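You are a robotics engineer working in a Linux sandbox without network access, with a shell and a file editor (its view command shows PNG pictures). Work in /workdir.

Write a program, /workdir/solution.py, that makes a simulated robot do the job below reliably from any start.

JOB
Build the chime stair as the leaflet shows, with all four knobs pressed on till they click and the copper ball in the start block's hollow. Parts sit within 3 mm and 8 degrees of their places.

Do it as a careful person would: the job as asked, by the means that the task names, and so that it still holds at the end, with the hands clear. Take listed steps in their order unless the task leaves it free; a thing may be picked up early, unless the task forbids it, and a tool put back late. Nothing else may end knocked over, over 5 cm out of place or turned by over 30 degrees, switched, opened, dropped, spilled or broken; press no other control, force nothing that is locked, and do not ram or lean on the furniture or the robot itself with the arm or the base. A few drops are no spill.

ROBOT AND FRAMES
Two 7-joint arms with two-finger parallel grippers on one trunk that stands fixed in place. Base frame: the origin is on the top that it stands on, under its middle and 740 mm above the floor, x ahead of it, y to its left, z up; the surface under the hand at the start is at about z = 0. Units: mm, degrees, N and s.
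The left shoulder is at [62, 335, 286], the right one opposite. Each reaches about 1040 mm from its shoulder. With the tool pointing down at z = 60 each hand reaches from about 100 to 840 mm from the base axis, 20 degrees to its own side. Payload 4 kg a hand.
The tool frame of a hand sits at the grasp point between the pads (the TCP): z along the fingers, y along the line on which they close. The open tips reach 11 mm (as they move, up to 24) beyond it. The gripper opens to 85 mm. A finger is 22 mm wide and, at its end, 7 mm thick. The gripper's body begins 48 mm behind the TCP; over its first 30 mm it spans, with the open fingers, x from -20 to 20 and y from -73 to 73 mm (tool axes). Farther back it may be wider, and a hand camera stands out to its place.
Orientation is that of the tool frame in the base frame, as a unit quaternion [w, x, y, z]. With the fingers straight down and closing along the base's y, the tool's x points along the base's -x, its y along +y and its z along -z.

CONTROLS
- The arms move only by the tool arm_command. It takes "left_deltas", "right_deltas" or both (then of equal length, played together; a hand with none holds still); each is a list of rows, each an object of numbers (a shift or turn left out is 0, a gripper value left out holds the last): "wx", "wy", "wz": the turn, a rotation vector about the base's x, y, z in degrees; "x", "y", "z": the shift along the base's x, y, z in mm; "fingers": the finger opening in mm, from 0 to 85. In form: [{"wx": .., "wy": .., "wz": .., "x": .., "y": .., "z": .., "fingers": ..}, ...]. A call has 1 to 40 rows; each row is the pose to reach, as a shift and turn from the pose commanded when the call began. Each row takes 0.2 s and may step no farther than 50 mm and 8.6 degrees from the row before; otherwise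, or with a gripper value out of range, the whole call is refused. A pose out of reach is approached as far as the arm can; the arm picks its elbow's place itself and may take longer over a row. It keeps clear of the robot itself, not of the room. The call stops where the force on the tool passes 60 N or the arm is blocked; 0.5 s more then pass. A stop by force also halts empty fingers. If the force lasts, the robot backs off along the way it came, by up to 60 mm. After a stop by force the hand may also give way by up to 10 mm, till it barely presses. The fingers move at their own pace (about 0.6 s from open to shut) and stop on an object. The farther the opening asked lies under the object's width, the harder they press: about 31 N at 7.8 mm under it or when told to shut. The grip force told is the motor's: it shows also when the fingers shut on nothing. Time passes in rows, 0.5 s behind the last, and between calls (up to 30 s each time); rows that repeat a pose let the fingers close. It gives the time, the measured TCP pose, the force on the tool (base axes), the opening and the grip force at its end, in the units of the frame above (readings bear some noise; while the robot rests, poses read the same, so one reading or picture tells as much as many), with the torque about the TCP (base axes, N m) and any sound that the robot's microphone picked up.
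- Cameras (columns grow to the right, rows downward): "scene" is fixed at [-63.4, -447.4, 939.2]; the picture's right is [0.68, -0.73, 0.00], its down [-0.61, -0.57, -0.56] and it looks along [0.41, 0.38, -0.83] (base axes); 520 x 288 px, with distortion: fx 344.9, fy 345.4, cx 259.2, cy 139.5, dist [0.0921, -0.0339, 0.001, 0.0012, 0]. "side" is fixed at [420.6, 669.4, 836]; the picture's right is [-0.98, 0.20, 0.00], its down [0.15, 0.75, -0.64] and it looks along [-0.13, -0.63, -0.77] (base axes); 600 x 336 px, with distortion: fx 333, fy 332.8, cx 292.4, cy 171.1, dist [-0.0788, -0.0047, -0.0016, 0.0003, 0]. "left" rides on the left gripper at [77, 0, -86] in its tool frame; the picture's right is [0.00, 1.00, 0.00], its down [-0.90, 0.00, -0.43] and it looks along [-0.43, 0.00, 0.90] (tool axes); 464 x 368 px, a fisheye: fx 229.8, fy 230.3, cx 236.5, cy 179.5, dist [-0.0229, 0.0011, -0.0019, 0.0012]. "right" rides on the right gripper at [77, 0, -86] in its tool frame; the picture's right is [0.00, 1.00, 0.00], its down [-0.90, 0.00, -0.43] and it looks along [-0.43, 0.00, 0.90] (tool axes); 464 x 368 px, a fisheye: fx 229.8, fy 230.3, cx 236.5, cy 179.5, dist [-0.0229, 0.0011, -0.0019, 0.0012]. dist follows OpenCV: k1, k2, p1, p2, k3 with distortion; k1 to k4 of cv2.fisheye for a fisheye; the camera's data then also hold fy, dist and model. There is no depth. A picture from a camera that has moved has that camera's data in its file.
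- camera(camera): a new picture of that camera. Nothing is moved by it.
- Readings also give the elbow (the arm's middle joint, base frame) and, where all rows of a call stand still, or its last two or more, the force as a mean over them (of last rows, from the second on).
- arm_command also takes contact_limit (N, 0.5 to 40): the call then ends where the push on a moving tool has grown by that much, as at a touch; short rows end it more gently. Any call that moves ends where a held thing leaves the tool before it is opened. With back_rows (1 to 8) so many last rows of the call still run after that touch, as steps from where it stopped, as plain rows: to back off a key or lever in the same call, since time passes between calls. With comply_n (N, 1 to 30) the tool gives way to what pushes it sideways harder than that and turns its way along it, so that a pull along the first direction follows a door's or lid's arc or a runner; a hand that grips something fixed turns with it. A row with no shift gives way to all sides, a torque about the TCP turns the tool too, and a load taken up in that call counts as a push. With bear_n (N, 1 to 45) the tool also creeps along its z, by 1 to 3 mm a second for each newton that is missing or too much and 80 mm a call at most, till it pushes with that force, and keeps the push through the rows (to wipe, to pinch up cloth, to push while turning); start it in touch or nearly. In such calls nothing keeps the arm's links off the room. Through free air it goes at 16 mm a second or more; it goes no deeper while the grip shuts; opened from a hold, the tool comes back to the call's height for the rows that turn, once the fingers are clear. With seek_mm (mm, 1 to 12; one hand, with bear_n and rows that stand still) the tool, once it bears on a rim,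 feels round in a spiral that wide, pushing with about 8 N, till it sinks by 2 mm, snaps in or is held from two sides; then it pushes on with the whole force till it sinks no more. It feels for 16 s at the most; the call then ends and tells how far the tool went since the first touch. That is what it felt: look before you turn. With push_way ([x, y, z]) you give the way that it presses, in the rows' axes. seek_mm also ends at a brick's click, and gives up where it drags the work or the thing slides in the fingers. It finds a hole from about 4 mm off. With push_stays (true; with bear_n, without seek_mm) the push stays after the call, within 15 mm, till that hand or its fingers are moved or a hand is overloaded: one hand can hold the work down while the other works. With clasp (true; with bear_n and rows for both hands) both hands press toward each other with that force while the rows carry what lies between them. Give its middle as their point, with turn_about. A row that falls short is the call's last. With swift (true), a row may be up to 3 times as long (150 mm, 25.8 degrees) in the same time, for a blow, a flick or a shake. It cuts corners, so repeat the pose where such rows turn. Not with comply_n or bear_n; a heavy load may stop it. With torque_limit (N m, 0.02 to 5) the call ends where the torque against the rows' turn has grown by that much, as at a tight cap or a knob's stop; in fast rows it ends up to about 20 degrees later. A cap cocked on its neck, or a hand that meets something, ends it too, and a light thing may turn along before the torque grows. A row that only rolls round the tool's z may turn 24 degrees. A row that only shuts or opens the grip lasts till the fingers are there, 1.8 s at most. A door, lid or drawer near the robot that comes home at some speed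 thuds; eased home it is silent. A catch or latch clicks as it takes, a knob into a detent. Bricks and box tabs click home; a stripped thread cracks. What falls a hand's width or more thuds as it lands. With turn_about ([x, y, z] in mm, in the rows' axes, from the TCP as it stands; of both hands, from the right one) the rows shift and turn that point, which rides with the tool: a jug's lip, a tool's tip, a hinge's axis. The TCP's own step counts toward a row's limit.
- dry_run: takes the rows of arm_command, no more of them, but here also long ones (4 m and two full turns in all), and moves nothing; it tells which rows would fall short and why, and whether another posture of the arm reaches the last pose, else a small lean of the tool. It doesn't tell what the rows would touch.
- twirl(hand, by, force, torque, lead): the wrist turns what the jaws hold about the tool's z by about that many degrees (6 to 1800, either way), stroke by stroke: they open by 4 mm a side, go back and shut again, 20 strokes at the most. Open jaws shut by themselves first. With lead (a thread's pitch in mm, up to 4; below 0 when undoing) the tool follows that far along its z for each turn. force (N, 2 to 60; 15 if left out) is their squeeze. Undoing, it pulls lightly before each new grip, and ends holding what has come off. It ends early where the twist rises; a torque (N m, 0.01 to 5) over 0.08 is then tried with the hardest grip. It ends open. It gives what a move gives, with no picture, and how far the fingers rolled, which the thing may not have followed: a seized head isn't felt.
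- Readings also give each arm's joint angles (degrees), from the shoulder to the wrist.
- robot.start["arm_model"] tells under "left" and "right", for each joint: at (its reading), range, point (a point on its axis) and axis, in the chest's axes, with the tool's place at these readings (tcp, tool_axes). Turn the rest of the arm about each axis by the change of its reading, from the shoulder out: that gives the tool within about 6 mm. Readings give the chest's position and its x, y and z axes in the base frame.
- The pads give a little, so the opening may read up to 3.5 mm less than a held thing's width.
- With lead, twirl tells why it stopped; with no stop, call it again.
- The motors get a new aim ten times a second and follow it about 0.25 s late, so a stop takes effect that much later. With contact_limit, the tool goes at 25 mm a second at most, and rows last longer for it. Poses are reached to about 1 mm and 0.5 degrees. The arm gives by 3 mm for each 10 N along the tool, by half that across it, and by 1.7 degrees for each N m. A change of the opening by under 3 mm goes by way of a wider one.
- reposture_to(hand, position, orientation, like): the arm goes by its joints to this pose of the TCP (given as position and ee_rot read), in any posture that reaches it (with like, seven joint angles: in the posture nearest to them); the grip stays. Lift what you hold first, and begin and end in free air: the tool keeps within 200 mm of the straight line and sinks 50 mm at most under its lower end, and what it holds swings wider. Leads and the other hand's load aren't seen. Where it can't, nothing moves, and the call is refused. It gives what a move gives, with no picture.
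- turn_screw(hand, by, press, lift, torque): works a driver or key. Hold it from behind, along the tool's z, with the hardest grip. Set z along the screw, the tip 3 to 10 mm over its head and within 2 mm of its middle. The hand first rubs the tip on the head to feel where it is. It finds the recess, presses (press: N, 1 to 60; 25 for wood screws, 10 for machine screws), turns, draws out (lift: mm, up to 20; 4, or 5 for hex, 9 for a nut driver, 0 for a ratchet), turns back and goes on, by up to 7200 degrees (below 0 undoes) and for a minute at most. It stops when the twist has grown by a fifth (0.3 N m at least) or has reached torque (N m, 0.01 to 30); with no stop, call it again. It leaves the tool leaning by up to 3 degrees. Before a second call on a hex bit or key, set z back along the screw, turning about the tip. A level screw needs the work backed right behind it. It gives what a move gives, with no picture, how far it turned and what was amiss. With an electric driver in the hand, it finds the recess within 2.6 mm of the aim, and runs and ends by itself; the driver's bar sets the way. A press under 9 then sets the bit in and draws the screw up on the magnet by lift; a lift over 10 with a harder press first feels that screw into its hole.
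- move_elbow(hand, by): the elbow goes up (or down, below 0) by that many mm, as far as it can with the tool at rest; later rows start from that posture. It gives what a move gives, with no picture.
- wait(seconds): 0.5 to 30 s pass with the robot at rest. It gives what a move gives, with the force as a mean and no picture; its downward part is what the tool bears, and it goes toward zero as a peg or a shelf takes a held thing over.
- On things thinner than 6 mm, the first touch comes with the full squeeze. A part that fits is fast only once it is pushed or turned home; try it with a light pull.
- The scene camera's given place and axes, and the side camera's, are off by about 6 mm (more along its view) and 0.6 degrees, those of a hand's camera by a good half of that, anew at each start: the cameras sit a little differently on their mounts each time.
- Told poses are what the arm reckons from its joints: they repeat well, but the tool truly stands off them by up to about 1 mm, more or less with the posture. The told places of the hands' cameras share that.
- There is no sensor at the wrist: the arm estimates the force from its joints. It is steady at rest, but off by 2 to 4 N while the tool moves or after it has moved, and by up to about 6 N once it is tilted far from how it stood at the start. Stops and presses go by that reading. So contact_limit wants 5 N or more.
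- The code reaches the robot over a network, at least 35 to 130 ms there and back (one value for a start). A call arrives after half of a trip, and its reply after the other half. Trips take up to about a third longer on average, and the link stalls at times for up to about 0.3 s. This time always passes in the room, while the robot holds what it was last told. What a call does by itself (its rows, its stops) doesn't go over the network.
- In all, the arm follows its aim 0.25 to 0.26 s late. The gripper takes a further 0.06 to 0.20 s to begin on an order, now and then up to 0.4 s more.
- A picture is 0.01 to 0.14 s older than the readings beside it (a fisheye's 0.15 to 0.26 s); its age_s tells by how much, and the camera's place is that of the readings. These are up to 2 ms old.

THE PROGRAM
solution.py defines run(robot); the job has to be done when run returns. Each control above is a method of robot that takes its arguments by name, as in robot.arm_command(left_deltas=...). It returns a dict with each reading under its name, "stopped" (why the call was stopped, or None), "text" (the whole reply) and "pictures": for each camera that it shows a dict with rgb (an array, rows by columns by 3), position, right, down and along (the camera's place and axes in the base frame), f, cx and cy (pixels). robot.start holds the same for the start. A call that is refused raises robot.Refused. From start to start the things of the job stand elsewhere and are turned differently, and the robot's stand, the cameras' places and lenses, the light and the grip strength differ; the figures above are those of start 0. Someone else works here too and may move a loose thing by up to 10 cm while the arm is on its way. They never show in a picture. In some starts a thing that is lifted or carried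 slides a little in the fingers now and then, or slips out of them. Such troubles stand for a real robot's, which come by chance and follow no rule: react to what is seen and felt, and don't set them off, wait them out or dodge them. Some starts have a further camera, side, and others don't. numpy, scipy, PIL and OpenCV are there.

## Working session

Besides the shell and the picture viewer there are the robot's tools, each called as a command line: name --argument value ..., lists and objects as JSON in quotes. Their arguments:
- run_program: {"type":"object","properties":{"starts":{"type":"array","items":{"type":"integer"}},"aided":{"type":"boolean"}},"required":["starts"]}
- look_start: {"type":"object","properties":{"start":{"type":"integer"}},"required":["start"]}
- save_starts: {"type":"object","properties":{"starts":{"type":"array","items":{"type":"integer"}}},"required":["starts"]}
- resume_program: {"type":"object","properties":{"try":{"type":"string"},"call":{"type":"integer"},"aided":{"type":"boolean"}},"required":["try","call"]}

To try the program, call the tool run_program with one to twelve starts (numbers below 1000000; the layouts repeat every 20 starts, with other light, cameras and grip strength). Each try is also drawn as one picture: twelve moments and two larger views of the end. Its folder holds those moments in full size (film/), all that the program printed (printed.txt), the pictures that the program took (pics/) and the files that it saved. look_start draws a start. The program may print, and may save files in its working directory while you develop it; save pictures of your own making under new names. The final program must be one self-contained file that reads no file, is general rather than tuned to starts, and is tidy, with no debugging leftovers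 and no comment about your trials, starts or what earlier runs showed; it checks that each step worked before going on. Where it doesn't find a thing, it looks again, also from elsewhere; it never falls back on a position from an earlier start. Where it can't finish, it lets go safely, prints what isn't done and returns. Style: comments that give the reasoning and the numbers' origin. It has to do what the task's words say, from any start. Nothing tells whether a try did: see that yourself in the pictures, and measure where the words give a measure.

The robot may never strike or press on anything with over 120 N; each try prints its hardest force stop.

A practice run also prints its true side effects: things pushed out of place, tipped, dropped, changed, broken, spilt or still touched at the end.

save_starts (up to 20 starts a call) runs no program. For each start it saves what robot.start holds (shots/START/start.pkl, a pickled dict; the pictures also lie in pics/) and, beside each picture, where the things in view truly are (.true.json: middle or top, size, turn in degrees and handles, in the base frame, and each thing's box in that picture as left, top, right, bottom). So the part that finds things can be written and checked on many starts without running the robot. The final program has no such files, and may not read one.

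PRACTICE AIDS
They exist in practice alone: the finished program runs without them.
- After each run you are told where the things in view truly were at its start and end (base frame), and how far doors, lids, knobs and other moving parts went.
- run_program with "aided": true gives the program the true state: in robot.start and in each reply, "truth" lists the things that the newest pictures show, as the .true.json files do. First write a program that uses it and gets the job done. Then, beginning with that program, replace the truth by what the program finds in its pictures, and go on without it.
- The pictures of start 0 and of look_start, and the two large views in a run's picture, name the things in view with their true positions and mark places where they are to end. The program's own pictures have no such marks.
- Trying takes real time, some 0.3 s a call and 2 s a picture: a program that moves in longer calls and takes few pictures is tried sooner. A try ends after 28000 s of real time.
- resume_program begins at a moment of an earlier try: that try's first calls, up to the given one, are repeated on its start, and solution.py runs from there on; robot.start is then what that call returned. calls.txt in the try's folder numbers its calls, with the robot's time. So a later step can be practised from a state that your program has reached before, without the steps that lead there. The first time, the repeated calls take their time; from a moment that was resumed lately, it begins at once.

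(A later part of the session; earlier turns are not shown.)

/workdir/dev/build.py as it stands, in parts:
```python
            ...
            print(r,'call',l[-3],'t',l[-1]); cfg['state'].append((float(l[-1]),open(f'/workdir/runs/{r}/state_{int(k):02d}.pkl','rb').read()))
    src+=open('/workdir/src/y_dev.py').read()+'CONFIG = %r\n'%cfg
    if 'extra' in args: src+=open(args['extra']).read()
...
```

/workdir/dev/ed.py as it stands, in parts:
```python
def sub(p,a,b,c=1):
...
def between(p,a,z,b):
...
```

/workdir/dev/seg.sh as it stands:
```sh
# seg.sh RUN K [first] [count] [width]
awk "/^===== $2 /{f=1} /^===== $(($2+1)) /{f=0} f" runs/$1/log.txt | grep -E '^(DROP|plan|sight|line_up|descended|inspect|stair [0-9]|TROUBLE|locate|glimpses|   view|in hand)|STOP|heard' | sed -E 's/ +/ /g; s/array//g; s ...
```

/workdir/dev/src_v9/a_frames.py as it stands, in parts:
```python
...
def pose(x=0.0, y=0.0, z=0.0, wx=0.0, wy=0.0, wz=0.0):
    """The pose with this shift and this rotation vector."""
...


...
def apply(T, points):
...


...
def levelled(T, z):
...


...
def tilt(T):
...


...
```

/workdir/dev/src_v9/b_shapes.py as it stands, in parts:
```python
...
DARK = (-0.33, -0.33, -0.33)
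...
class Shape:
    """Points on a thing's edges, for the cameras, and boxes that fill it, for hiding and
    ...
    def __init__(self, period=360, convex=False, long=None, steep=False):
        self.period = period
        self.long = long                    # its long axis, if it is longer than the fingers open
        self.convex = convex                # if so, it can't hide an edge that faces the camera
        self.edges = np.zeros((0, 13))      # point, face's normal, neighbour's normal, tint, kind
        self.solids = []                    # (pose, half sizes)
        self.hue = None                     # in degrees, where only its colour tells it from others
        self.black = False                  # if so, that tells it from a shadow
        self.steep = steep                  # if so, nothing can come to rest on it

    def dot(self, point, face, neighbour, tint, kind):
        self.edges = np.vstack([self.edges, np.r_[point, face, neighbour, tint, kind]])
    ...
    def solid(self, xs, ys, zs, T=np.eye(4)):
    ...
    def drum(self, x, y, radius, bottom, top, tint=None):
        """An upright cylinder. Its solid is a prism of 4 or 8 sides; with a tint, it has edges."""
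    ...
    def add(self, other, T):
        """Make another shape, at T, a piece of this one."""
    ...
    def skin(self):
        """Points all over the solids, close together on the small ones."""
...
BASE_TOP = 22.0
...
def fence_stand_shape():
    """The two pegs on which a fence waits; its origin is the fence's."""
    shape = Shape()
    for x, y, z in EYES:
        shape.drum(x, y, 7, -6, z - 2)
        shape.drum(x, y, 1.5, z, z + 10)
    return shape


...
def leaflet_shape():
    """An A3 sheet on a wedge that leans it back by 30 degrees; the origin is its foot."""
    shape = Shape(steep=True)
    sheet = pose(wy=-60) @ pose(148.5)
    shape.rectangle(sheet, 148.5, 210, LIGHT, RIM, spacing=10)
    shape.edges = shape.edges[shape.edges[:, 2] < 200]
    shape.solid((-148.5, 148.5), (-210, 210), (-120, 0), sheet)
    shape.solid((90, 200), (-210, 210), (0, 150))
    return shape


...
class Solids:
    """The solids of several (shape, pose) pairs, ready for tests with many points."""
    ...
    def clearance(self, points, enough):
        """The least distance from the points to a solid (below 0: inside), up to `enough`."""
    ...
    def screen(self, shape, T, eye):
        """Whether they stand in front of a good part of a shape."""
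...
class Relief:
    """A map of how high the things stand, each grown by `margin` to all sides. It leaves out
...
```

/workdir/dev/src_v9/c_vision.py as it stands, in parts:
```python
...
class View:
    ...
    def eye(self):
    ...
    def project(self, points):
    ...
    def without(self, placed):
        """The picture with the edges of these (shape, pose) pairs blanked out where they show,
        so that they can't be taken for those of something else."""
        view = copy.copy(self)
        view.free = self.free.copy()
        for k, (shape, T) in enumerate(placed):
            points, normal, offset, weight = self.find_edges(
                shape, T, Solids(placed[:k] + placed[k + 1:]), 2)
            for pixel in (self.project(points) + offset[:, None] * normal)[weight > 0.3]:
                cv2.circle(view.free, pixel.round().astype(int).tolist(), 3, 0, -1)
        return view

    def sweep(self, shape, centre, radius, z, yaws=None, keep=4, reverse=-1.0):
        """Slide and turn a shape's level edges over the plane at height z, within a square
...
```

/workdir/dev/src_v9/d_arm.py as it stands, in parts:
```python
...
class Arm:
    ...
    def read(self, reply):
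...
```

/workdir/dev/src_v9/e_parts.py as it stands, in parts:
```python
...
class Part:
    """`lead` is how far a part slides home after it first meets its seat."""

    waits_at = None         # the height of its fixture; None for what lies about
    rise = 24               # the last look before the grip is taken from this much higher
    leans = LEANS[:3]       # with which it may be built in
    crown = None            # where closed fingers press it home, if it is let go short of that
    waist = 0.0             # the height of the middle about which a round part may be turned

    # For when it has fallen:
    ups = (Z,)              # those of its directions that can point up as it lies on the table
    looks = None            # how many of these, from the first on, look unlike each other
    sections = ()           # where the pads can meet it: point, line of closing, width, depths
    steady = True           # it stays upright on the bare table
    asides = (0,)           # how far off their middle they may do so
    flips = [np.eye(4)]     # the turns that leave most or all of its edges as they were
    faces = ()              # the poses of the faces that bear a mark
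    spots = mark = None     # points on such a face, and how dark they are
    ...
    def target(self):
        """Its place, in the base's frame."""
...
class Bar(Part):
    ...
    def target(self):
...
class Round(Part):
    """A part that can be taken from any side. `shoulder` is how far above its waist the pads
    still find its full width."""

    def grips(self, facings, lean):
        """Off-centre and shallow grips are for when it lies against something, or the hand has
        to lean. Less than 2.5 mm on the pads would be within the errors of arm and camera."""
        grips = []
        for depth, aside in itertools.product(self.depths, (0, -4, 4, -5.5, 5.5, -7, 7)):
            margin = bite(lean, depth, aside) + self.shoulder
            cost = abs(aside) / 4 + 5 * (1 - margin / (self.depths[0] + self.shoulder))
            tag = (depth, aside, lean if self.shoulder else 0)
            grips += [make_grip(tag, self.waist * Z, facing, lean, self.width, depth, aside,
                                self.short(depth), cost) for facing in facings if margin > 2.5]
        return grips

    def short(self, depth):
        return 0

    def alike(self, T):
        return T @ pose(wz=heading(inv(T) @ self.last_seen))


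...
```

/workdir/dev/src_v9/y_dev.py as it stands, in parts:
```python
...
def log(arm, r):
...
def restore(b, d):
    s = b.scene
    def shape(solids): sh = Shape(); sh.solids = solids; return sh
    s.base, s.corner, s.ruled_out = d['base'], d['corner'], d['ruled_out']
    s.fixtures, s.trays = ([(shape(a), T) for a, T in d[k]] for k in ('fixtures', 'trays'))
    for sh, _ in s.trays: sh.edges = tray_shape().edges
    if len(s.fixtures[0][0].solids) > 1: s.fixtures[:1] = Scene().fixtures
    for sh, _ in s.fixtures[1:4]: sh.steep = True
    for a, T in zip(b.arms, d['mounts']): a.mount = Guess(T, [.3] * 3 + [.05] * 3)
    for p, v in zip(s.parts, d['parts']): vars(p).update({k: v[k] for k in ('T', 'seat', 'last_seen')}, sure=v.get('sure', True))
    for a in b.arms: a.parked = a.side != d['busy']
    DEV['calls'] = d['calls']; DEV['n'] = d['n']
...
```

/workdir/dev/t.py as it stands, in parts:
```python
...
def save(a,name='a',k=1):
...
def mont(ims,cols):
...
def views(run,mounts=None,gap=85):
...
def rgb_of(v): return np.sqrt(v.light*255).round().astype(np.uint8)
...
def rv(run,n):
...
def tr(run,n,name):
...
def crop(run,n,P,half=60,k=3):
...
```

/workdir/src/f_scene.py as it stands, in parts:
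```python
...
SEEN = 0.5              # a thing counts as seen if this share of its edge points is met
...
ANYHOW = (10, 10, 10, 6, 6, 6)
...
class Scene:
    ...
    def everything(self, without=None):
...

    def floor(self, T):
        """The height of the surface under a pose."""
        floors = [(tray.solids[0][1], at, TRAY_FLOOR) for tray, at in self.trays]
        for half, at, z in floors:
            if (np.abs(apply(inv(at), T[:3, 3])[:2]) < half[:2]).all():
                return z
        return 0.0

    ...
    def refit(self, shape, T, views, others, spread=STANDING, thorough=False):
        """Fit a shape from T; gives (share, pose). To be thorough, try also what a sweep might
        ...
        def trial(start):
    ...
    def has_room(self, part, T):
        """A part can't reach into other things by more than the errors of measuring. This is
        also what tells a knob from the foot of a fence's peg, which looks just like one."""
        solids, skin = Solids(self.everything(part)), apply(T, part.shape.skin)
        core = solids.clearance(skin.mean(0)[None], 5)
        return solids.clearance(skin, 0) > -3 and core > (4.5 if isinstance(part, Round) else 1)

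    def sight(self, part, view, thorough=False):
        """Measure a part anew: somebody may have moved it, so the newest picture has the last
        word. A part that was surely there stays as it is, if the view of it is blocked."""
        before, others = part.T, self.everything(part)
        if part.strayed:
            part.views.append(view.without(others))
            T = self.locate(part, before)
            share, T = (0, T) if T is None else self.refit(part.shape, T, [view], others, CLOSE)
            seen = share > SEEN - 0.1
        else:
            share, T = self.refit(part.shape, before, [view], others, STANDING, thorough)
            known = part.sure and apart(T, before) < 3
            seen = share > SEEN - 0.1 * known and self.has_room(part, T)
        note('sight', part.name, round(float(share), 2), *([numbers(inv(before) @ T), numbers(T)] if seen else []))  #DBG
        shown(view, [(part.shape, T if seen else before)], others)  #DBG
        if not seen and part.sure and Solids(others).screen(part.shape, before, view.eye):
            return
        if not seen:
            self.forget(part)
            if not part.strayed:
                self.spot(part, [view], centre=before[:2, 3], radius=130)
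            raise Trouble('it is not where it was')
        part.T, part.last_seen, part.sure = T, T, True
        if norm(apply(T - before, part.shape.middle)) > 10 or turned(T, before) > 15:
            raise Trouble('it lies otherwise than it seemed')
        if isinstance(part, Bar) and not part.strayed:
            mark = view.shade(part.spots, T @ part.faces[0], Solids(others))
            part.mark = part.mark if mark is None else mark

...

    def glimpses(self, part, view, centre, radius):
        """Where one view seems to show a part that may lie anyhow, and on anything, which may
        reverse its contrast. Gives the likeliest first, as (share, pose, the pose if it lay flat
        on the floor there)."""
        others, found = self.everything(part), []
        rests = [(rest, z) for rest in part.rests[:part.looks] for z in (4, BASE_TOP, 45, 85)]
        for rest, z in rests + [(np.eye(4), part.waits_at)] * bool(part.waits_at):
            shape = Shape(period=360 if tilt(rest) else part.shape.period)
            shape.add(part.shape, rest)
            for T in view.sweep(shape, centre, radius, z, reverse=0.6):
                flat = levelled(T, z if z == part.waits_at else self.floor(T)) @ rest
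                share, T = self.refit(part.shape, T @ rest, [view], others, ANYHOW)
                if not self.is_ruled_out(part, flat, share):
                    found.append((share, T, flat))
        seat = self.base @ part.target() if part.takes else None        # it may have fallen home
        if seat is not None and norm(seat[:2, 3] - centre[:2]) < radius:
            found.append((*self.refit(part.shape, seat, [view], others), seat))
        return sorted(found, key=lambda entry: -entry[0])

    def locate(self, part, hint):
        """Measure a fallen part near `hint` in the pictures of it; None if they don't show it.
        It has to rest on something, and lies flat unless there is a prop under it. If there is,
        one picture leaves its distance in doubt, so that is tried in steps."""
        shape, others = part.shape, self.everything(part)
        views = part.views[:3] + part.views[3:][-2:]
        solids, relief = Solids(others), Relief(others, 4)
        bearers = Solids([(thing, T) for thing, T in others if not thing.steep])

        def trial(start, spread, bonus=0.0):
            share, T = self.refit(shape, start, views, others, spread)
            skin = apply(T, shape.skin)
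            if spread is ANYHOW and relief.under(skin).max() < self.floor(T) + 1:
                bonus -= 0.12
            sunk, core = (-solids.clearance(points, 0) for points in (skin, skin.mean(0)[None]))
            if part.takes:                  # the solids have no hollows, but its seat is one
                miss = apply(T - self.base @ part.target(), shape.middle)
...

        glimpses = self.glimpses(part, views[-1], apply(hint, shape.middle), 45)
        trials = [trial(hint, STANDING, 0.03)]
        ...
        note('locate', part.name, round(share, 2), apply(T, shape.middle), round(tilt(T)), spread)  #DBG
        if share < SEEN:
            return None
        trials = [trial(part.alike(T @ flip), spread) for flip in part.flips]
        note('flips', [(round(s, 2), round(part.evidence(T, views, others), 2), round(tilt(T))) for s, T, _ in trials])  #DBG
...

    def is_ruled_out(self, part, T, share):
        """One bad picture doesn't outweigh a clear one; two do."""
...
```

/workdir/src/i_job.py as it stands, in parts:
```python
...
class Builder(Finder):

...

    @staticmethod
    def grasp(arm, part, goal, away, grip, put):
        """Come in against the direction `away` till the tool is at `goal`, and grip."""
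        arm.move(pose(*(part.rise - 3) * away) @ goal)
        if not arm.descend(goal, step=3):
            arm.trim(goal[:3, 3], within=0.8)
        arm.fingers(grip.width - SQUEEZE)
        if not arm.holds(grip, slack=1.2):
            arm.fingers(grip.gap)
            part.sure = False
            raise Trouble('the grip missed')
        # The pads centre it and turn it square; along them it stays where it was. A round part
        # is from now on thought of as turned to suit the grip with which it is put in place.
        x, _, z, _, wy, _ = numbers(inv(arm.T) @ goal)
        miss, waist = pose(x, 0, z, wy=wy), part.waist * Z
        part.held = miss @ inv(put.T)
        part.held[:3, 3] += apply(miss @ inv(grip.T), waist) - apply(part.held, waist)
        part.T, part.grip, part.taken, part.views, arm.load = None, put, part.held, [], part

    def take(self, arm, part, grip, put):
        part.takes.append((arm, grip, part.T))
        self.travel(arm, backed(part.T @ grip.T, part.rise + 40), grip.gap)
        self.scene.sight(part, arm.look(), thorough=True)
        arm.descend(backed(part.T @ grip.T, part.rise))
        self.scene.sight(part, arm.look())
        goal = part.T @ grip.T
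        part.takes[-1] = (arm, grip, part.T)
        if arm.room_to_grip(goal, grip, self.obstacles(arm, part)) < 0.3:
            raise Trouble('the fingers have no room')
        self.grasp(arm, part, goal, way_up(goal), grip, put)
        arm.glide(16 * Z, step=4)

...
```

```bash
cd /workdir; echo == 80; bash dev/seg.sh 018_start80 16 4 26; echo == 97; bash dev/seg.sh 018_start97 14 4 40;  echo == 88; bash dev/seg.sh 018_start88 13 4 22; grep -m3 -B6 'TROUBLE knob the robot refused' runs/018_start88/log.txt | cut -c1-200 | head -24
```

```text
== 80
DROP 16 [374.86 -74.3 87.25 0.26 0.08 -78.86]
TROUBLE knob dropped on purpose
v124 glimpses [((0.58), ([374., -74., 51.])), ((0.48), ([375., -74., 53.])), ((0.36), ([555., 73., 54.])), ((0.0), ([370., -68., 30.])), ((0.0), ([369
v125 locate knob 0.75 [374.81 -74.45 55.48] 0 (10, 10, 10, 6, 6, 6)
plan knob right 5.7 [ -0. -0. 32.3 116.41 137.29 0. ] (1.0, 0, 0) None
v126 locate knob 0.76 [374.5 -74.58 53.22] 6 (10, 10, 10, 6, 6, 6)
sight knob 0.62 [-0.13 -0.34 -3.11 -1.55 0.23 -0.39] [373.94 -74.24 45.46 -2.83 5.12 -79.67]
v127 locate knob 0.8 [374.7 -74.66 52.36] 5 (10, 10, 10, 6, 6, 6)
sight knob 0.59 [ 0.21 -0.55 0.39 0.25 -1.84 -0.59] [373.48 -74.55 45.88 -3.93 3.4 -80.2 ]
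TROUBLE knob the fingers have no room
plan knob left 9.7 [ 6.57 2.42 32.3 177.2 31.64 0. ] (1.0, 7, 0) None
v128 locate knob 0.77 [375.46 -74.34 56.66] 4 (10, 10, 10, 6, 6, 6)
sight knob 0.7 [-0.46 1.07 4.62 0.47 6.23 0.4 ] [374.83 -73.86 50.39 0.84 8.26 -79.98]
v129 locate knob 0.85 [375.55 -74.57 56.63] 8 (4, 4, 0.5, 0.15, 0.15, 4)
sight knob 0.59 [ 0.22 0.08 -0.58 -0.26 -0.14 0.99] [374.89 -74. 49.79 0.59 8.3 -78.98]
TROUBLE knob the grip missed
v131 locate knob 0.84 [383.12 -63.17 29.89] 90 (4, 4, 6, 0.15, 0.15, 4)
TROUBLE knob no way to take it was found
v133 locate knob 0.76 [382.95 -63.42 29.16] 90 (4, 4, 6, 0.15, 0.15, 4)
TROUBLE knob no way to take it was found
v135 locate knob 0.77 [383.27 -63.32 29.3 ] 90 (4, 4, 6, 0.15, 0.15, 4)
TROUBLE knob no way to take it was found
v137 locate knob 0.81 [382.86 -63.11 29.26] 90 (4, 4, 6, 0.15, 0.15, 4)
TROUBLE knob no way to take it was found
v139 locate knob 0.74 [383.02 -62.91 29.55] 90 (4, 4, 6, 0.15, 0.15, 4)
TROUBLE knob no way to take it was found
== 97
plan knob right 0.0 [ -0. 0. 25.8 179.32 15.69 0. ] (7.5, 0, 0) None
v189 sight knob 0.8 [ 0.24 -0.17 -0.02 0. 0.01 0.19] [387.92 7.3 -0.02 0. 0.01 30.19]
v190 sight knob 0.0
TROUBLE knob it is not where it was
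plan knob right 0.3 [ -0. 0. 25.8 156.9 88.21 0. ] (7.5, 0, 0) None
v191 sight knob 0.8 [-0.27 0.27 -0.03 -0. 0. -0.07] [433.45 -28.47 -0.16 -0.01 0.01 0.16]
v192 sight knob 0.8 [ 0. -0.42 -0.15 -0. 0.01 -0.16] [433.45 -28.88 -0.31 -0.01 0.02 -0. ]
DROP 14 [ 471.37 -142.69 148.79 -0.04 0.06 155.99]
 #1093 t2836/4150 r [ 464.4 -151.4 176.3] F [1.6 1.1 1. ] gap 25.7  heard: thud
TROUBLE knob dropped on purpose
v193 glimpses [((0.45), ([ 447., -286., 94.])), ((0.38), ([ 487., -193., 88.])), ((0.37), ([ 486., -181., 31.])), ((0.37), ([ 539., -153., 26.])), ((0
v194 locate knob 0.64 [ 429.4 -324.13 11.41] 90 (4, 4, 0.5, 0.15, 0.15, 4)
v195 locate knob 0.56 [ 486.74 -310.73 8.25] 3 (10, 10, 10, 6, 6, 6)
plan knob right 19.1 [ -2.56 -5.26 30.82 -145.02 -90.62 -19.09] (4.5, 0, 15) None
v196 locate knob 0.52 [ 482.64 -320.55 11.35] 90 (4, 4, 0.5, 0.15, 0.15, 4)
sight knob 0.26
v197 locate knob 0.51 [ 487.67 -309.71 7.73] 3 (10, 10, 10, 6, 6, 6)
sight knob 0.0
v198 stair 0.47 [-0.2 0.68 -0.12 -0.09 -0.1 -0.08]
line_up 0.29 load [ 0.07 -0.07 -0.02 -0. -0. -0. ] off [-0.96 -1.98 35.27 -0.23 0.26 -0.71]
 #1120 t2928/4384 r [ 433.2 -183.5 174.5] F [ 2.4 0.9 -0.4] gap 14.5  STOP stopped in row 4 (right hand): the force on the tool changed by as much as 
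TROUBLE knob something is in the way
 #1125 t2946/4411 r [ 490.2 -304.6 40.3] F [1.9 0.1 0.2] gap 13.9  STOP stopped in row 11 (right hand): the force on the tool changed by as much as wa
v199 glimpses [((0.64), ([ 480., -318., 28.])), ((0.65), ([ 431., -306., 30.])), ((0.58), ([ 479., -315., 10.])), ((0.58), ([ 422., -291., 11.])), ((0
v200 locate knob 0.64 [ 427.8 -300.56 49.41] 0 (4, 4, 6, 0.15, 0.15, 4)
plan knob right 2.5 [ 1.62 -3.66 25.8 98.08 150.93 0. ] (7.5, -4, 0) None
v201 locate knob 0.73 [ 427.81 -299.83 10.58] 0 (4, 4, 0.5, 0.15, 0.15, 4)
sight knob 0.0
v202 locate knob 0.73 [ 427.83 -299.97 10.6 ] 0 (4, 4, 0.5, 0.15, 0.15, 4)
sight knob 0.0
 #1150 t3021/4605 r [ 482.8 -206.2 179.3] F [11.1 -8.9 5.7] gap 13.9  heard: pop
v203 stair 0.24 [ 1.28 1.48 1.16 -0.08 -0.05 -1.02]
TROUBLE knob the stair was lost from sight
 #1157 t3033/4646 r [ 428.3 -296.2 125. ] F [0.6 0.6 1.9] gap 7.3  STOP stopped (right hand): the held thing left the tool; the commanded pose is now 
TROUBLE knob it slipped out of the fingers
v204 glimpses [((0.75), ([ 185., -443., 42.])), ((0.68), ([ 193., -441., 51.])), ((0.55), ([ 445., -329., 52.])), ((0.68), ([ 200., -493., 29.])), ((0
v205 locate knob 0.92 [ 149.99 -452.74 6.57] 0 (4, 4, 0.5, 0.15, 0.15, 4)
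plan knob right 10.8 [ -1.34 -8.84 28.18 -103.94 120.92 23.04] (7.5, 0, -25) [ 287.47 -212.53 0. -0. 0. 30. ]
v206 locate knob 0.97 [ 149.91 -452.79 6.57] 0 (4, 4, 0.5, 0.15, 0.15, 4)
sight knob 0.8 [-0.2 0.18 -0.15 0.24 0.04 -0.06] [ 149.73 -452.73 -0.04 0.23 0.12 38.57]
== 88
DROP 13 [132.67 68.34 142.14 -0.1 -0.11 -7.21]
TROUBLE knob dropped on purpose
v106 glimpses [((0.8), ([-73., 111., 22.])), ((0.8), ([-89., 115., 7.])), ((0.76), ([-83., 113., 12.])), ((0.68), ([-43., 105., 51.])), ((0.68), ([-65
locate knob 0.85 [-88.8 114.84 6.55] 0 (4, 4, 0.5, 0.15, 0.15, 4)
plan knob right 29.0 [-10.06 0. -13.46 68.88 -0. 166.3 ] (3, 0, -45, -7) [303.85 271.23 11.5 -23.51 87.75 23.51]
TROUBLE knob the robot refused a move (it found no way there; nothing moved)
plan knob left 28.9 [ -5.03 8.72 -13.46 46.7 -26.96 112.74] (1, 0, -45, -7) [586.6 500.48 7.5 77.94 45. 0. ]
v107 locate knob 0.87 [-89. 114.35 3.86] 0 (4, 4, 6, 0.15, 0.15, 4)
sight knob 0.72 [0.04 0.54 2.82 0.03 0. 0.11] [ -88.94 114.31 10.21 -179.58 11.94 -0. ]
v108 locate knob 0.85 [-89.35 113.62 6.07] 0 (4, 4, 6, 0.15, 0.15, 4)
sight knob 0.7 [ 0.11 0.35 -2.27 -0.33 -0.14 0.24] [-88.88 113.96 12.48 179.28 -12.3 -0.25]
TROUBLE knob the robot refused a move (it found no way there; nothing moved)
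v110 locate knob 0.93 [-89.89 113.37 6.59] 0 (4, 4, 0.5, 0.15, 0.15, 4)
plan knob right 30.0 [ -4.99 -8.64 -14.72 -36.46 -21.05 -115.61] (5, 0, -35, -4) [313.1 329.22 11.5 -93.45 0. 46.72]
TROUBLE knob the robot refused a move (it found no way there; nothing moved)
plan knob right 31.0 [ -8.64 -4.99 -14.72 -45.39 -12.16 -143.94] (4, 0, -35, -4) [313.1 329.22 11.5 -94.64 25.36 69.28]
TROUBLE knob the robot refused a move (it found no way there; nothing moved)
plan knob left 32.0 [ -6.65 11.52 -12.46 46.7 -26.96 112.74] (1, 0, -45, -4) [586.6 500.48 7.5 77.94 45. 0. ]
v111 locate knob 0.97 [-90.17 113.35 6.12] 0 (4, 4, 0.5, 0.15, 0.15, 4)
sight knob 0.8 [-0.38 -0.05 0.95 0.1 0.05 -0.33] [ -90.25 113.45 12.2 -179.54 11.39 -0.1 ]
v112 locate knob 0.94 [-90.01 113.3 6.21] 0 (4, 4, 0.5, 0.15, 0.15, 4)
sight knob 0.78 [ 0.67 -0.33 -0.33 -0.44 -0.25 -0.04] [-89.54 113.69 12.53 179.32 -11.31 -0.33]
route 63832 [[36, 95, 159], [-197, 153, 160], [-99, 116, 160]]
cmd 2 [0.   0.   6.47 0.   0.   0.  ] None {}
   #720 t1484/2388 r [ 36.5  95.2 158.4] F [-0.9 -1.7  0.5] gap 85.2 q [ 92  26  -1 104   1  51  -1]  
cmd 1 [0. 0. 0. 0. 0. 0.] 28 {}
   #721 t1486/2390 r [ 36.5  95.2 158.2] F [-0.7 -2.1  0.8] gap 27.6 q [ 92  26  -2 104   1  51   0]  
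swing [-197.  153.  160.] 135 [124.  54.   0.  51.  10.  94.  11.]
TROUBLE knob the robot refused a move (it found no way there; nothing moved)
--
cmd 5 [ 0.  0. 16.  0.  0.  0.] None {}
   #739 t1554/2564 l [-94.5 106.1  42.1] F [-2.1  2.  -1.1] gap 14.4 q [132  53  10  98  -4  74   8]  
route 2794960 [[-94, 106, 163], [-36, 100, 174], [16, 108, 174], [59, 124, 170], [92, 146, 159], [118, 171, 158], [134, 198, 135], [216, 177, 135], [307, 184, 126], [399, 222, 71], [481, 293, 61], [54
cmd 6 [  0.     0.   120.79   0.     0.     0.  ] None {}
   #740 t1557/2570 l [-94.5 105.8 162.7] F [-1.1  1.2  0.1] gap 14.4 q [133  40  11  96  -3  89   8]  
swing [-36. 100. 174.] -130 [110.  36.   0. 101.  -2.  87.  15.]
TROUBLE knob the robot refused a move (it found no way there; nothing moved)
--
flips [((0.88), (-0.04), 0), ((0.88), (0.49), 180)]
plan knob right 30.0 [  -4.99   -8.64  -14.72  -36.46  -21.05 -115.61] (5, 0, -35, -4) [313.1  329.22  11.5  -93.45   0.    46.72]
route 14800 [[-89, 114, 210], [-94, 123, 164]]
cmd 1 [0. 0. 0. 0. 0. 0.] 28 {}
   #760 t1637/2744 r [-89.2 113.7 210.5] F [-0.4 -0.5 -0.6] gap 28.3 q [108  26   0  90   0  63 -90]  
swing [-94. 123. 164.] 112 [110.  58.   0.  50.   2. 108.   3.]
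TROUBLE knob the robot refused a move (it found no way there; nothing moved)
```

```bash
cd /workdir; export OMP_NUM_THREADS=1 OPENBLAS_NUM_THREADS=1; python3 - <<'EOF'
exec(open('/workdir/dev/t.py').read())
ims=[cv2.resize(rgb_of(rv(r,n)),None,fx=1,fy=1) for r,n in [('018_start98',141),('018_start98',142),('018_start98',143),('018_start80',124),('018_start80',125),('018_start80',128)]]
save(mont(ims,3))
EOF
```

```text
(no output)
```

View /workdir/pics/a.png

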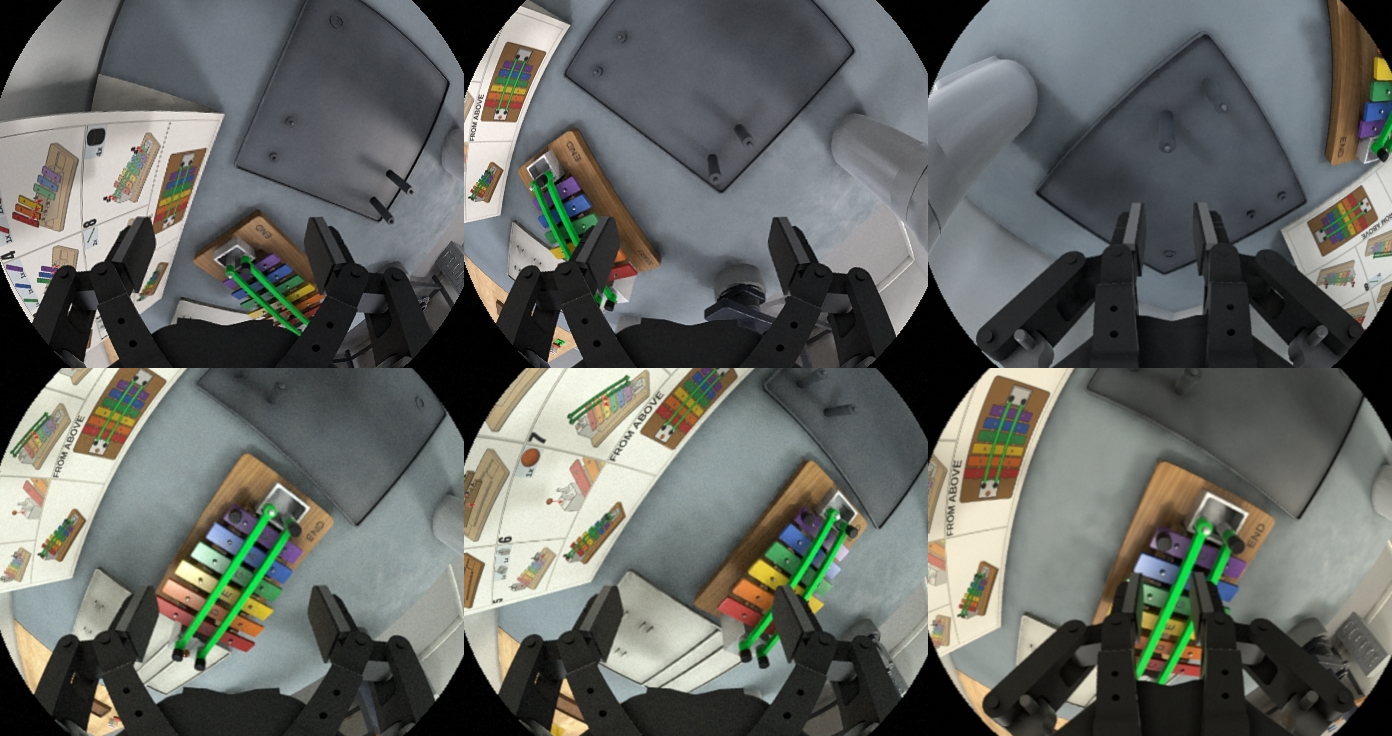

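```bash
cd /workdir; export OMP_NUM_THREADS=1 OPENBLAS_NUM_THREADS=1; echo == 83; bash dev/seg.sh 018_start83 10 4 22;  bash dev/seg.sh 018_start83 16 4 14; python3 - <<'EOF'
exec(open('/workdir/dev/t.py').read())
for n in (83,84,85,90,100,107,110): print(n,tr('018_start83',n,'ball'))
ims=[crop('018_start83',n,(359,14,100),half=40,k=4) for n in (83,84,85)]+[crop('018_start83',n,(187,-7,50),half=80,k=2) for n in (206,207,208)]
save(mont(ims,3))
EOF
```

```text
== 83
DROP 10 [359.63 14.3 141.17 0.01 0.35 177.57]
TROUBLE ball dropped on purpose
v83 glimpses [((0.59), ([528., 102., 84.])), ((0.5), ([543., 95., 83.])), ((0.47), ([515., 34., 83.])), ((0.24), ([357., 20., 97.])), ((0.0), ([352., 
v84 locate ball 0.12 [541.02 56.86 29.08] 0 (10, 10, 10, 6, 6, 6)
v85 locate ball 0.36 [557.18 81.1 83.9 ] 0 (4, 4, 6, 0.15, 0.15, 4)
v86 glimpses [((0.51), ([523., 115., 85.])), ((0.46), ([538., 102., 86.])), ((0.42), ([547., 131., 45.])), ((0.19), ([371., 18., 23.])), ((0.0), ([354
v87 locate ball 0.42 [558.71 81.45 102.34] 0 (4, 4, 6, 0.15, 0.15, 4)
v88 glimpses [((0.75), ([ 532., -121., 82.])), ((0.66), ([531., -97., 83.])), ((0.59), ([ 558., -113., 45.])), ((0.56), ([538., 76., 83.])), ((0.53), 
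v89 locate ball 0.18 [ 549.08 -113.77 35.09] 0 (10, 10, 10, 6, 6, 6)
v90 locate ball 0.2 [559.81 83.37 84.73] 0 (4, 4, 6, 0.15, 0.15, 4)
v91 glimpses [((0.38), ([389., -31., 46.])), ((0.42), ([568., -54., 85.])), ((0.32), ([418., -21., 86.])), ((0.38), ([548., -79., 44.])), ((0.36), ([5
v92 locate ball 0.32 [549.12 -97.9 78.87] 0 (4, 4, 6, 0.15, 0.15, 4)
v93 glimpses [((0.62), ([ 549., -116., 44.])), ((0.53), ([ 568., -116., 86.])), ((0.41), ([ 549., -111., 22.])), ((0.0), ([356., 26., 97.])), ((0.0), 
v94 locate ball 0.31 [ 558.54 -113.34 46.78] 0 (10, 10, 10, 6, 6, 6)
v95 glimpses [((0.44), ([113., 103., 22.])), ((0.43), ([107., -32., 21.])), ((0.09), ([247., 98., 45.])), ((0.0), ([356., 26., 97.])), ((0.0), ([211.,
v96 locate ball 0.35 [116.61 102.13 31.2 ] 0 (10, 10, 10, 6, 6, 6)
v97 locate ball 0.24 [137.46 -45.09 29.67] 0 (4, 4, 6, 0.15, 0.15, 4)
v98 glimpses [((0.53), ([64., 3., 83.])), ((0.39), ([278., 78., 86.])), ((0.38), ([246., -25., 46.])), ((0.26), ([240., -40., 86.])), ((0.27), ([226.,
v99 locate ball 0.04 [45.17 31.99 86.01] 0 (4, 4, 6, 0.15, 0.15, 4)
v100 glimpses [((0.59), ([529., 142., 88.])), ((0.59), ([532., 138., 84.])), ((0.52), ([362., 126., 46.])), ((0.56), ([555., 109., 85.])), ((0.48), ([
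v101 locate ball 0.25 [558.14 137.44 132.15] 0 (4, 4, 6, 0.15, 0.15, 4)
v102 locate ball 0.1 [370.51 92.96 22.26] 0 (4, 4, 6, 0.15, 0.15, 4)
DROP 16 [186.71 -7.12 92.76 -0.44 0.4 169.32]
TROUBLE knob dropped on purpose
v206 glimpses [((0.64), ([ 224., -172., 7.])), ((0.58), ([327., -15., 84.])), ((0.55), ([67., 21., 96.])), ((0.53), ([ 68., -12., 91.])), ((0.42), ([6
v207 locate knob 0.65 [ 224.14 -172.7 4.94] 4 (10, 10, 10, 6, 6, 6)
plan knob right 16.1 [ -5.08 -3.02 34.68 -41.22 150.08 9.14] (1.0, -5.5, -25) [227.47 -97.53 0. -0. 0. 90. ]
v208 locate knob 0.58 [ 223.3 -173.72 2.79] 90 (4, 4, 6, 0.15, 0.15, 4)
sight knob 0.07
v209 locate knob 0.55 [ 224.54 -172.1 4.53] 4 (4, 4, 0.5, 0.15, 0.15, 4)
sight knob 0.34
TROUBLE knob the grip missed
v210 glimpses [((0.69), ([ 413., -216., 41.])), ((0.67), ([ 421., -215., 26.])), ((0.6), ([ 114., -350., 35.])), ((0.51), ([ 331., -109., 98.])), ((0.
v211 locate knob 0.66 [ 429.79 -226.94 63.27] 83 (10, 10, 10, 6, 6, 6)
plan knob right 30.9 [ -7.13 -17.36 6.5 -89.75 7.86 -7.86] (6, 0, 0, -4) [ 363.35 -215.15 11.5 -23.51 87.75 -23.51]
v212 locate knob 0.53 [ 428.32 -215.62 20.66] 92 (10, 10, 10, 6, 6, 6)
83 [([359.0, 14.0, 101.0], 16, -81.0)]
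84 [([359.0, 14.0, 101.0], 16, -81.0)]
85 [([359.0, 14.0, 101.0], 16, -81.0)]
90 [([359.0, 14.0, 101.0], 16, -81.0)]
100 []
107 [([359.0, 14.0, 101.0], 16, -81.0)]
110 [([359.0, 14.0, 101.0], 16, -81.0)]
```

View /workdir/pics/a.png

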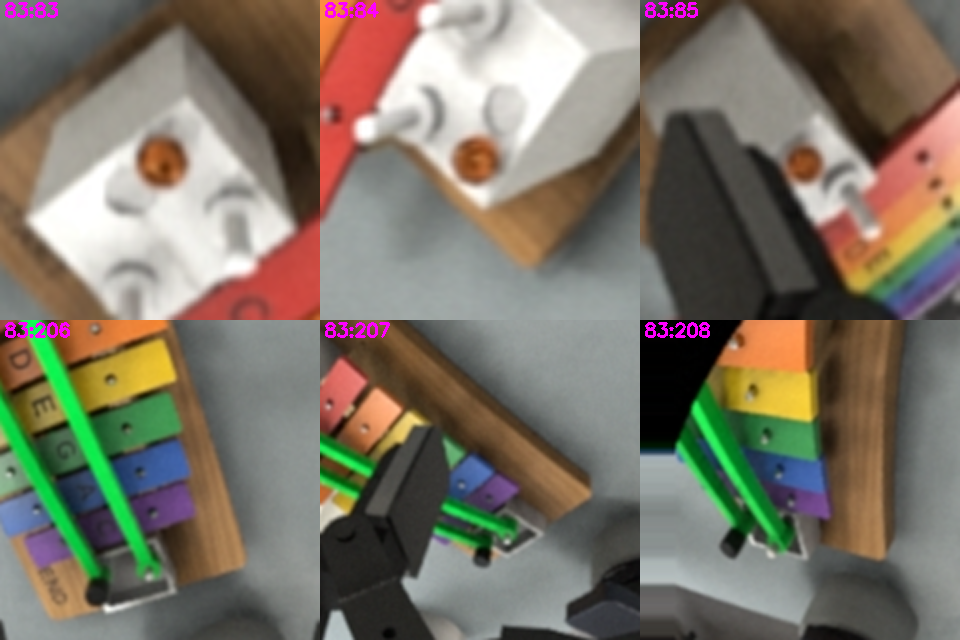

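```bash
cd /workdir; export OMP_NUM_THREADS=1 OPENBLAS_NUM_THREADS=1; cp -r src dev/src_v10; python3 - <<'EOF'
import glob,re,collections
D=collections.defaultdict(list)
for f in sorted(glob.glob('/workdir/runs/01[678]_*/log.txt')):
    last=None; on=False
    for l in open(f):
        if l.startswith('DROP') or 'slipped' in l and l.startswith('TROUBLE'): on=True
        elif l.startswith('locate') and on: m=re.match(r'locate (.*?) (-?\d[\d.]*) ',l); last=(m[1].split()[-1],float(m[2]))
        elif l.startswith('plan') and on and last: D[last[0]].append(last[1]); on=False; last=None
for k in D: print(k,sorted(D[k]))
EOF
cat > /tmp/e3.py <<'EOF'
exec(open('/workdir/dev/ed.py').read())
sub('b_shapes.py','''        self.steep = steep                  # if so, nothing can come to rest on it
''','''        self.steep = steep                  # if so, nothing can come to rest on it
        self.printed = None                 # points round an area that bears pictures of parts
''')
sub('b_shapes.py','''        shape.drum(x, y, 7, -6, z - 2)
''','''        shape.drum(x, y, 7, -6, z - 2, DARK)
''')
sub('b_shapes.py','''    shape.solid((-148.5, 148.5), (-210, 210), (-120, 0), sheet)
''','''    corners = [(x, y, 0) for x, y in ((-138, -210), (-138, 210), (148, 210), (148, -210))]
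    shape.printed = apply(sheet, np.vstack(
        [np.linspace(a, b, 20) for a, b in zip(corners, corners[1:] + corners)]))
    shape.solid((-148.5, 148.5), (-210, 210), (-120, 0), sheet)
''')
sub('c_vision.py','''        """The picture with the edges of these (shape, pose) pairs blanked out where they show,
        so that they can't be taken for those of something else."""
''','''        """The picture with the edges and the print of these (shape, pose) pairs blanked out where
        they show, so that they can't be taken for something else."""
''')
sub('c_vision.py','''                cv2.circle(view.free, pixel.round().astype(int).tolist(), 3, 0, -1)
''','''                cv2.circle(view.free, pixel.round().astype(int).tolist(), 3, 0, -1)
            if shape.printed is not None:
                cv2.fillPoly(view.free, [self.project(apply(T, shape.printed)).astype(np.int32)], 0)
''')
sub('e_parts.py','''    waist = 0.0             # the height of the middle about which a round part may be turned
''','''    waist = 0.0             # the height of the middle about which a round part may be turned
    core = 1.0              # nothing else can be nearer to its middle, errors allowed for
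''')
sub('e_parts.py','''    still find its full width."""

''','''    still find its full width."""

    core = 4.5

''')
sub('f_scene.py',"core > (4.5 if isinstance(part, Round) else 1)","core > part.core")
sub('f_scene.py','''    def floor(self, T):''','''    def bearers(self, part):
        """What a part can come to rest on."""
        return Solids([(shape, T) for shape, T in self.everything(part) if not shape.steep])

    def floor(self, T):''')
between('f_scene.py','    def glimpses(self','        seat = self.base @ part.target() if part.takes','''    @staticmethod
    def perches(part, T, eye, bearers):
        """A small part that shows like T from `eye` has to rest on something. Gives the poses
        along that line of sight in which it would."""
        middle = apply(T, part.shape.middle)
        half = middle[2] - apply(T, part.shape.skin)[:, 2].min()
        for top in np.unique((bearers.centre + bearers.half)[:, 2].round()):
            centre = eye + (middle - eye) * (top + half - eye[2]) / (middle - eye)[2]
            foot, core = (bearers.clearance(p[None], 5) for p in (centre - half * Z, centre))
            if abs(foot) < 1.5 and core > part.core:
                yield pose(*centre - middle) @ T

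    def glimpses(self, part, view, centre, radius):
        """Where one view seems to show a part that may lie anyhow, and on anything, which may
        reverse its contrast. Gives the likeliest first, as (share, pose, the pose if it lay flat
        there)."""
        others, bearers, found = self.everything(part), self.bearers(part), []
        rests = [(rest, z) for rest in part.rests[:part.looks] for z in (4, BASE_TOP, 45, 85)]
        for rest, z in rests + [(np.eye(4), part.waits_at)] * bool(part.waits_at):
            shape = Shape(period=360 if tilt(rest) else part.shape.period)
            shape.add(part.shape, rest)
            for T in view.sweep(shape, centre, radius, z, reverse=0.6):
                if isinstance(part, Round):
                    found += [(*self.refit(part.shape, flat, [view], others), flat)
                              for flat in self.perches(part, T @ rest, view.eye, bearers)]
                else:
                    flat = levelled(T, z if z == part.waits_at else self.floor(T)) @ rest
                    found.append((*self.refit(part.shape, T @ rest, [view], others, ANYHOW), flat))
        found = [entry for entry in found if not self.is_ruled_out(part, entry[2], entry[0])]
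''')
sub('f_scene.py','''        solids, relief = Solids(others), Relief(others, 4)
        bearers = Solids([(thing, T) for thing, T in others if not thing.steep])
''','''        solids, bearers, relief = Solids(others), self.bearers(part), Relief(others, 4)
''')
between('f_scene.py','            sunk, core = (-solids','        glimpses = self.glimpses(part, views[-1]','''            sunk, core = -solids.clearance(skin, 0), solids.clearance(skin.mean(0)[None], 5)
            if part.takes:                  # the solids have no hollows, but its seat is one
                miss = apply(T - self.base @ part.target(), shape.middle)
                if norm(miss[:2]) < 4 and miss[2] > -4:
                    sunk, core = 0, 5
            off = max(bearers.clearance(skin, 10), sunk)
            return share + bonus - max(0, off - 2.5) / 20 - (core < part.core), T, spread

''')
sub('e_parts.py',"core = 1.0              # nothing","core = -1.5             # nothing")
sub('f_scene.py',"core > part.core\n\n    def sight","core > max(part.core, 1)\n\n    def sight")
sub('f_scene.py','def locate(self, part, hint):','def locate(self, part, hint, least=SEEN):')
sub('f_scene.py','''        if share < SEEN:
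            return None
        trials = [trial(part.alike''','''        if share < least:
            return None
        trials = [trial(part.alike''')
sub('f_scene.py','''        if not seen and part.sure and Solids(others).screen(part.shape, before, view.eye):
            return
''','''        if not seen and part.sure and T is not None:
            if Solids(others).screen(part.shape, before, view.eye):
                return
''')
sub('y_dev.py','''    for sh, _ in s.fixtures[1:4]: sh.steep = True
''','''    s.fixtures = [(f(), T) for f, (_, T) in zip([table_shape, mounts_shape, leaflet_shape, walls_shape] + [fence_stand_shape] * 9, s.fixtures)]
''')
EOF
python3 /tmp/e3.py
```

```text
knob [0.56, 0.56, 0.56, 0.65, 0.73, 0.75, 0.76, 0.84, 0.85, 0.88, 0.92, 0.92, 0.92, 0.92, 0.92, 0.92, 0.93, 0.94, 0.94, 0.94, 0.94, 0.94, 0.95, 0.95, 0.96, 0.96]
stringer [0.63, 0.7, 0.73, 0.73, 0.78, 0.8, 0.81, 0.83, 0.84, 0.92]
fence [0.74, 0.75, 0.79, 0.8, 0.81, 0.81, 0.84, 0.85, 0.91]
bar [0.85, 0.87, 0.87, 0.88, 0.88, 0.89, 0.89, 0.89, 0.89, 0.9, 0.9, 0.91, 0.91, 0.91, 0.92, 0.93, 0.93, 0.94, 0.94, 0.95, 0.95, 0.96, 0.97, 0.98, 0.99]
block [0.73, 0.77, 0.8, 0.8, 0.81, 0.84, 0.88]
ball [0.63, 0.84, 0.84, 0.86, 0.88, 0.9, 0.9]
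box [0.85, 0.88]
```

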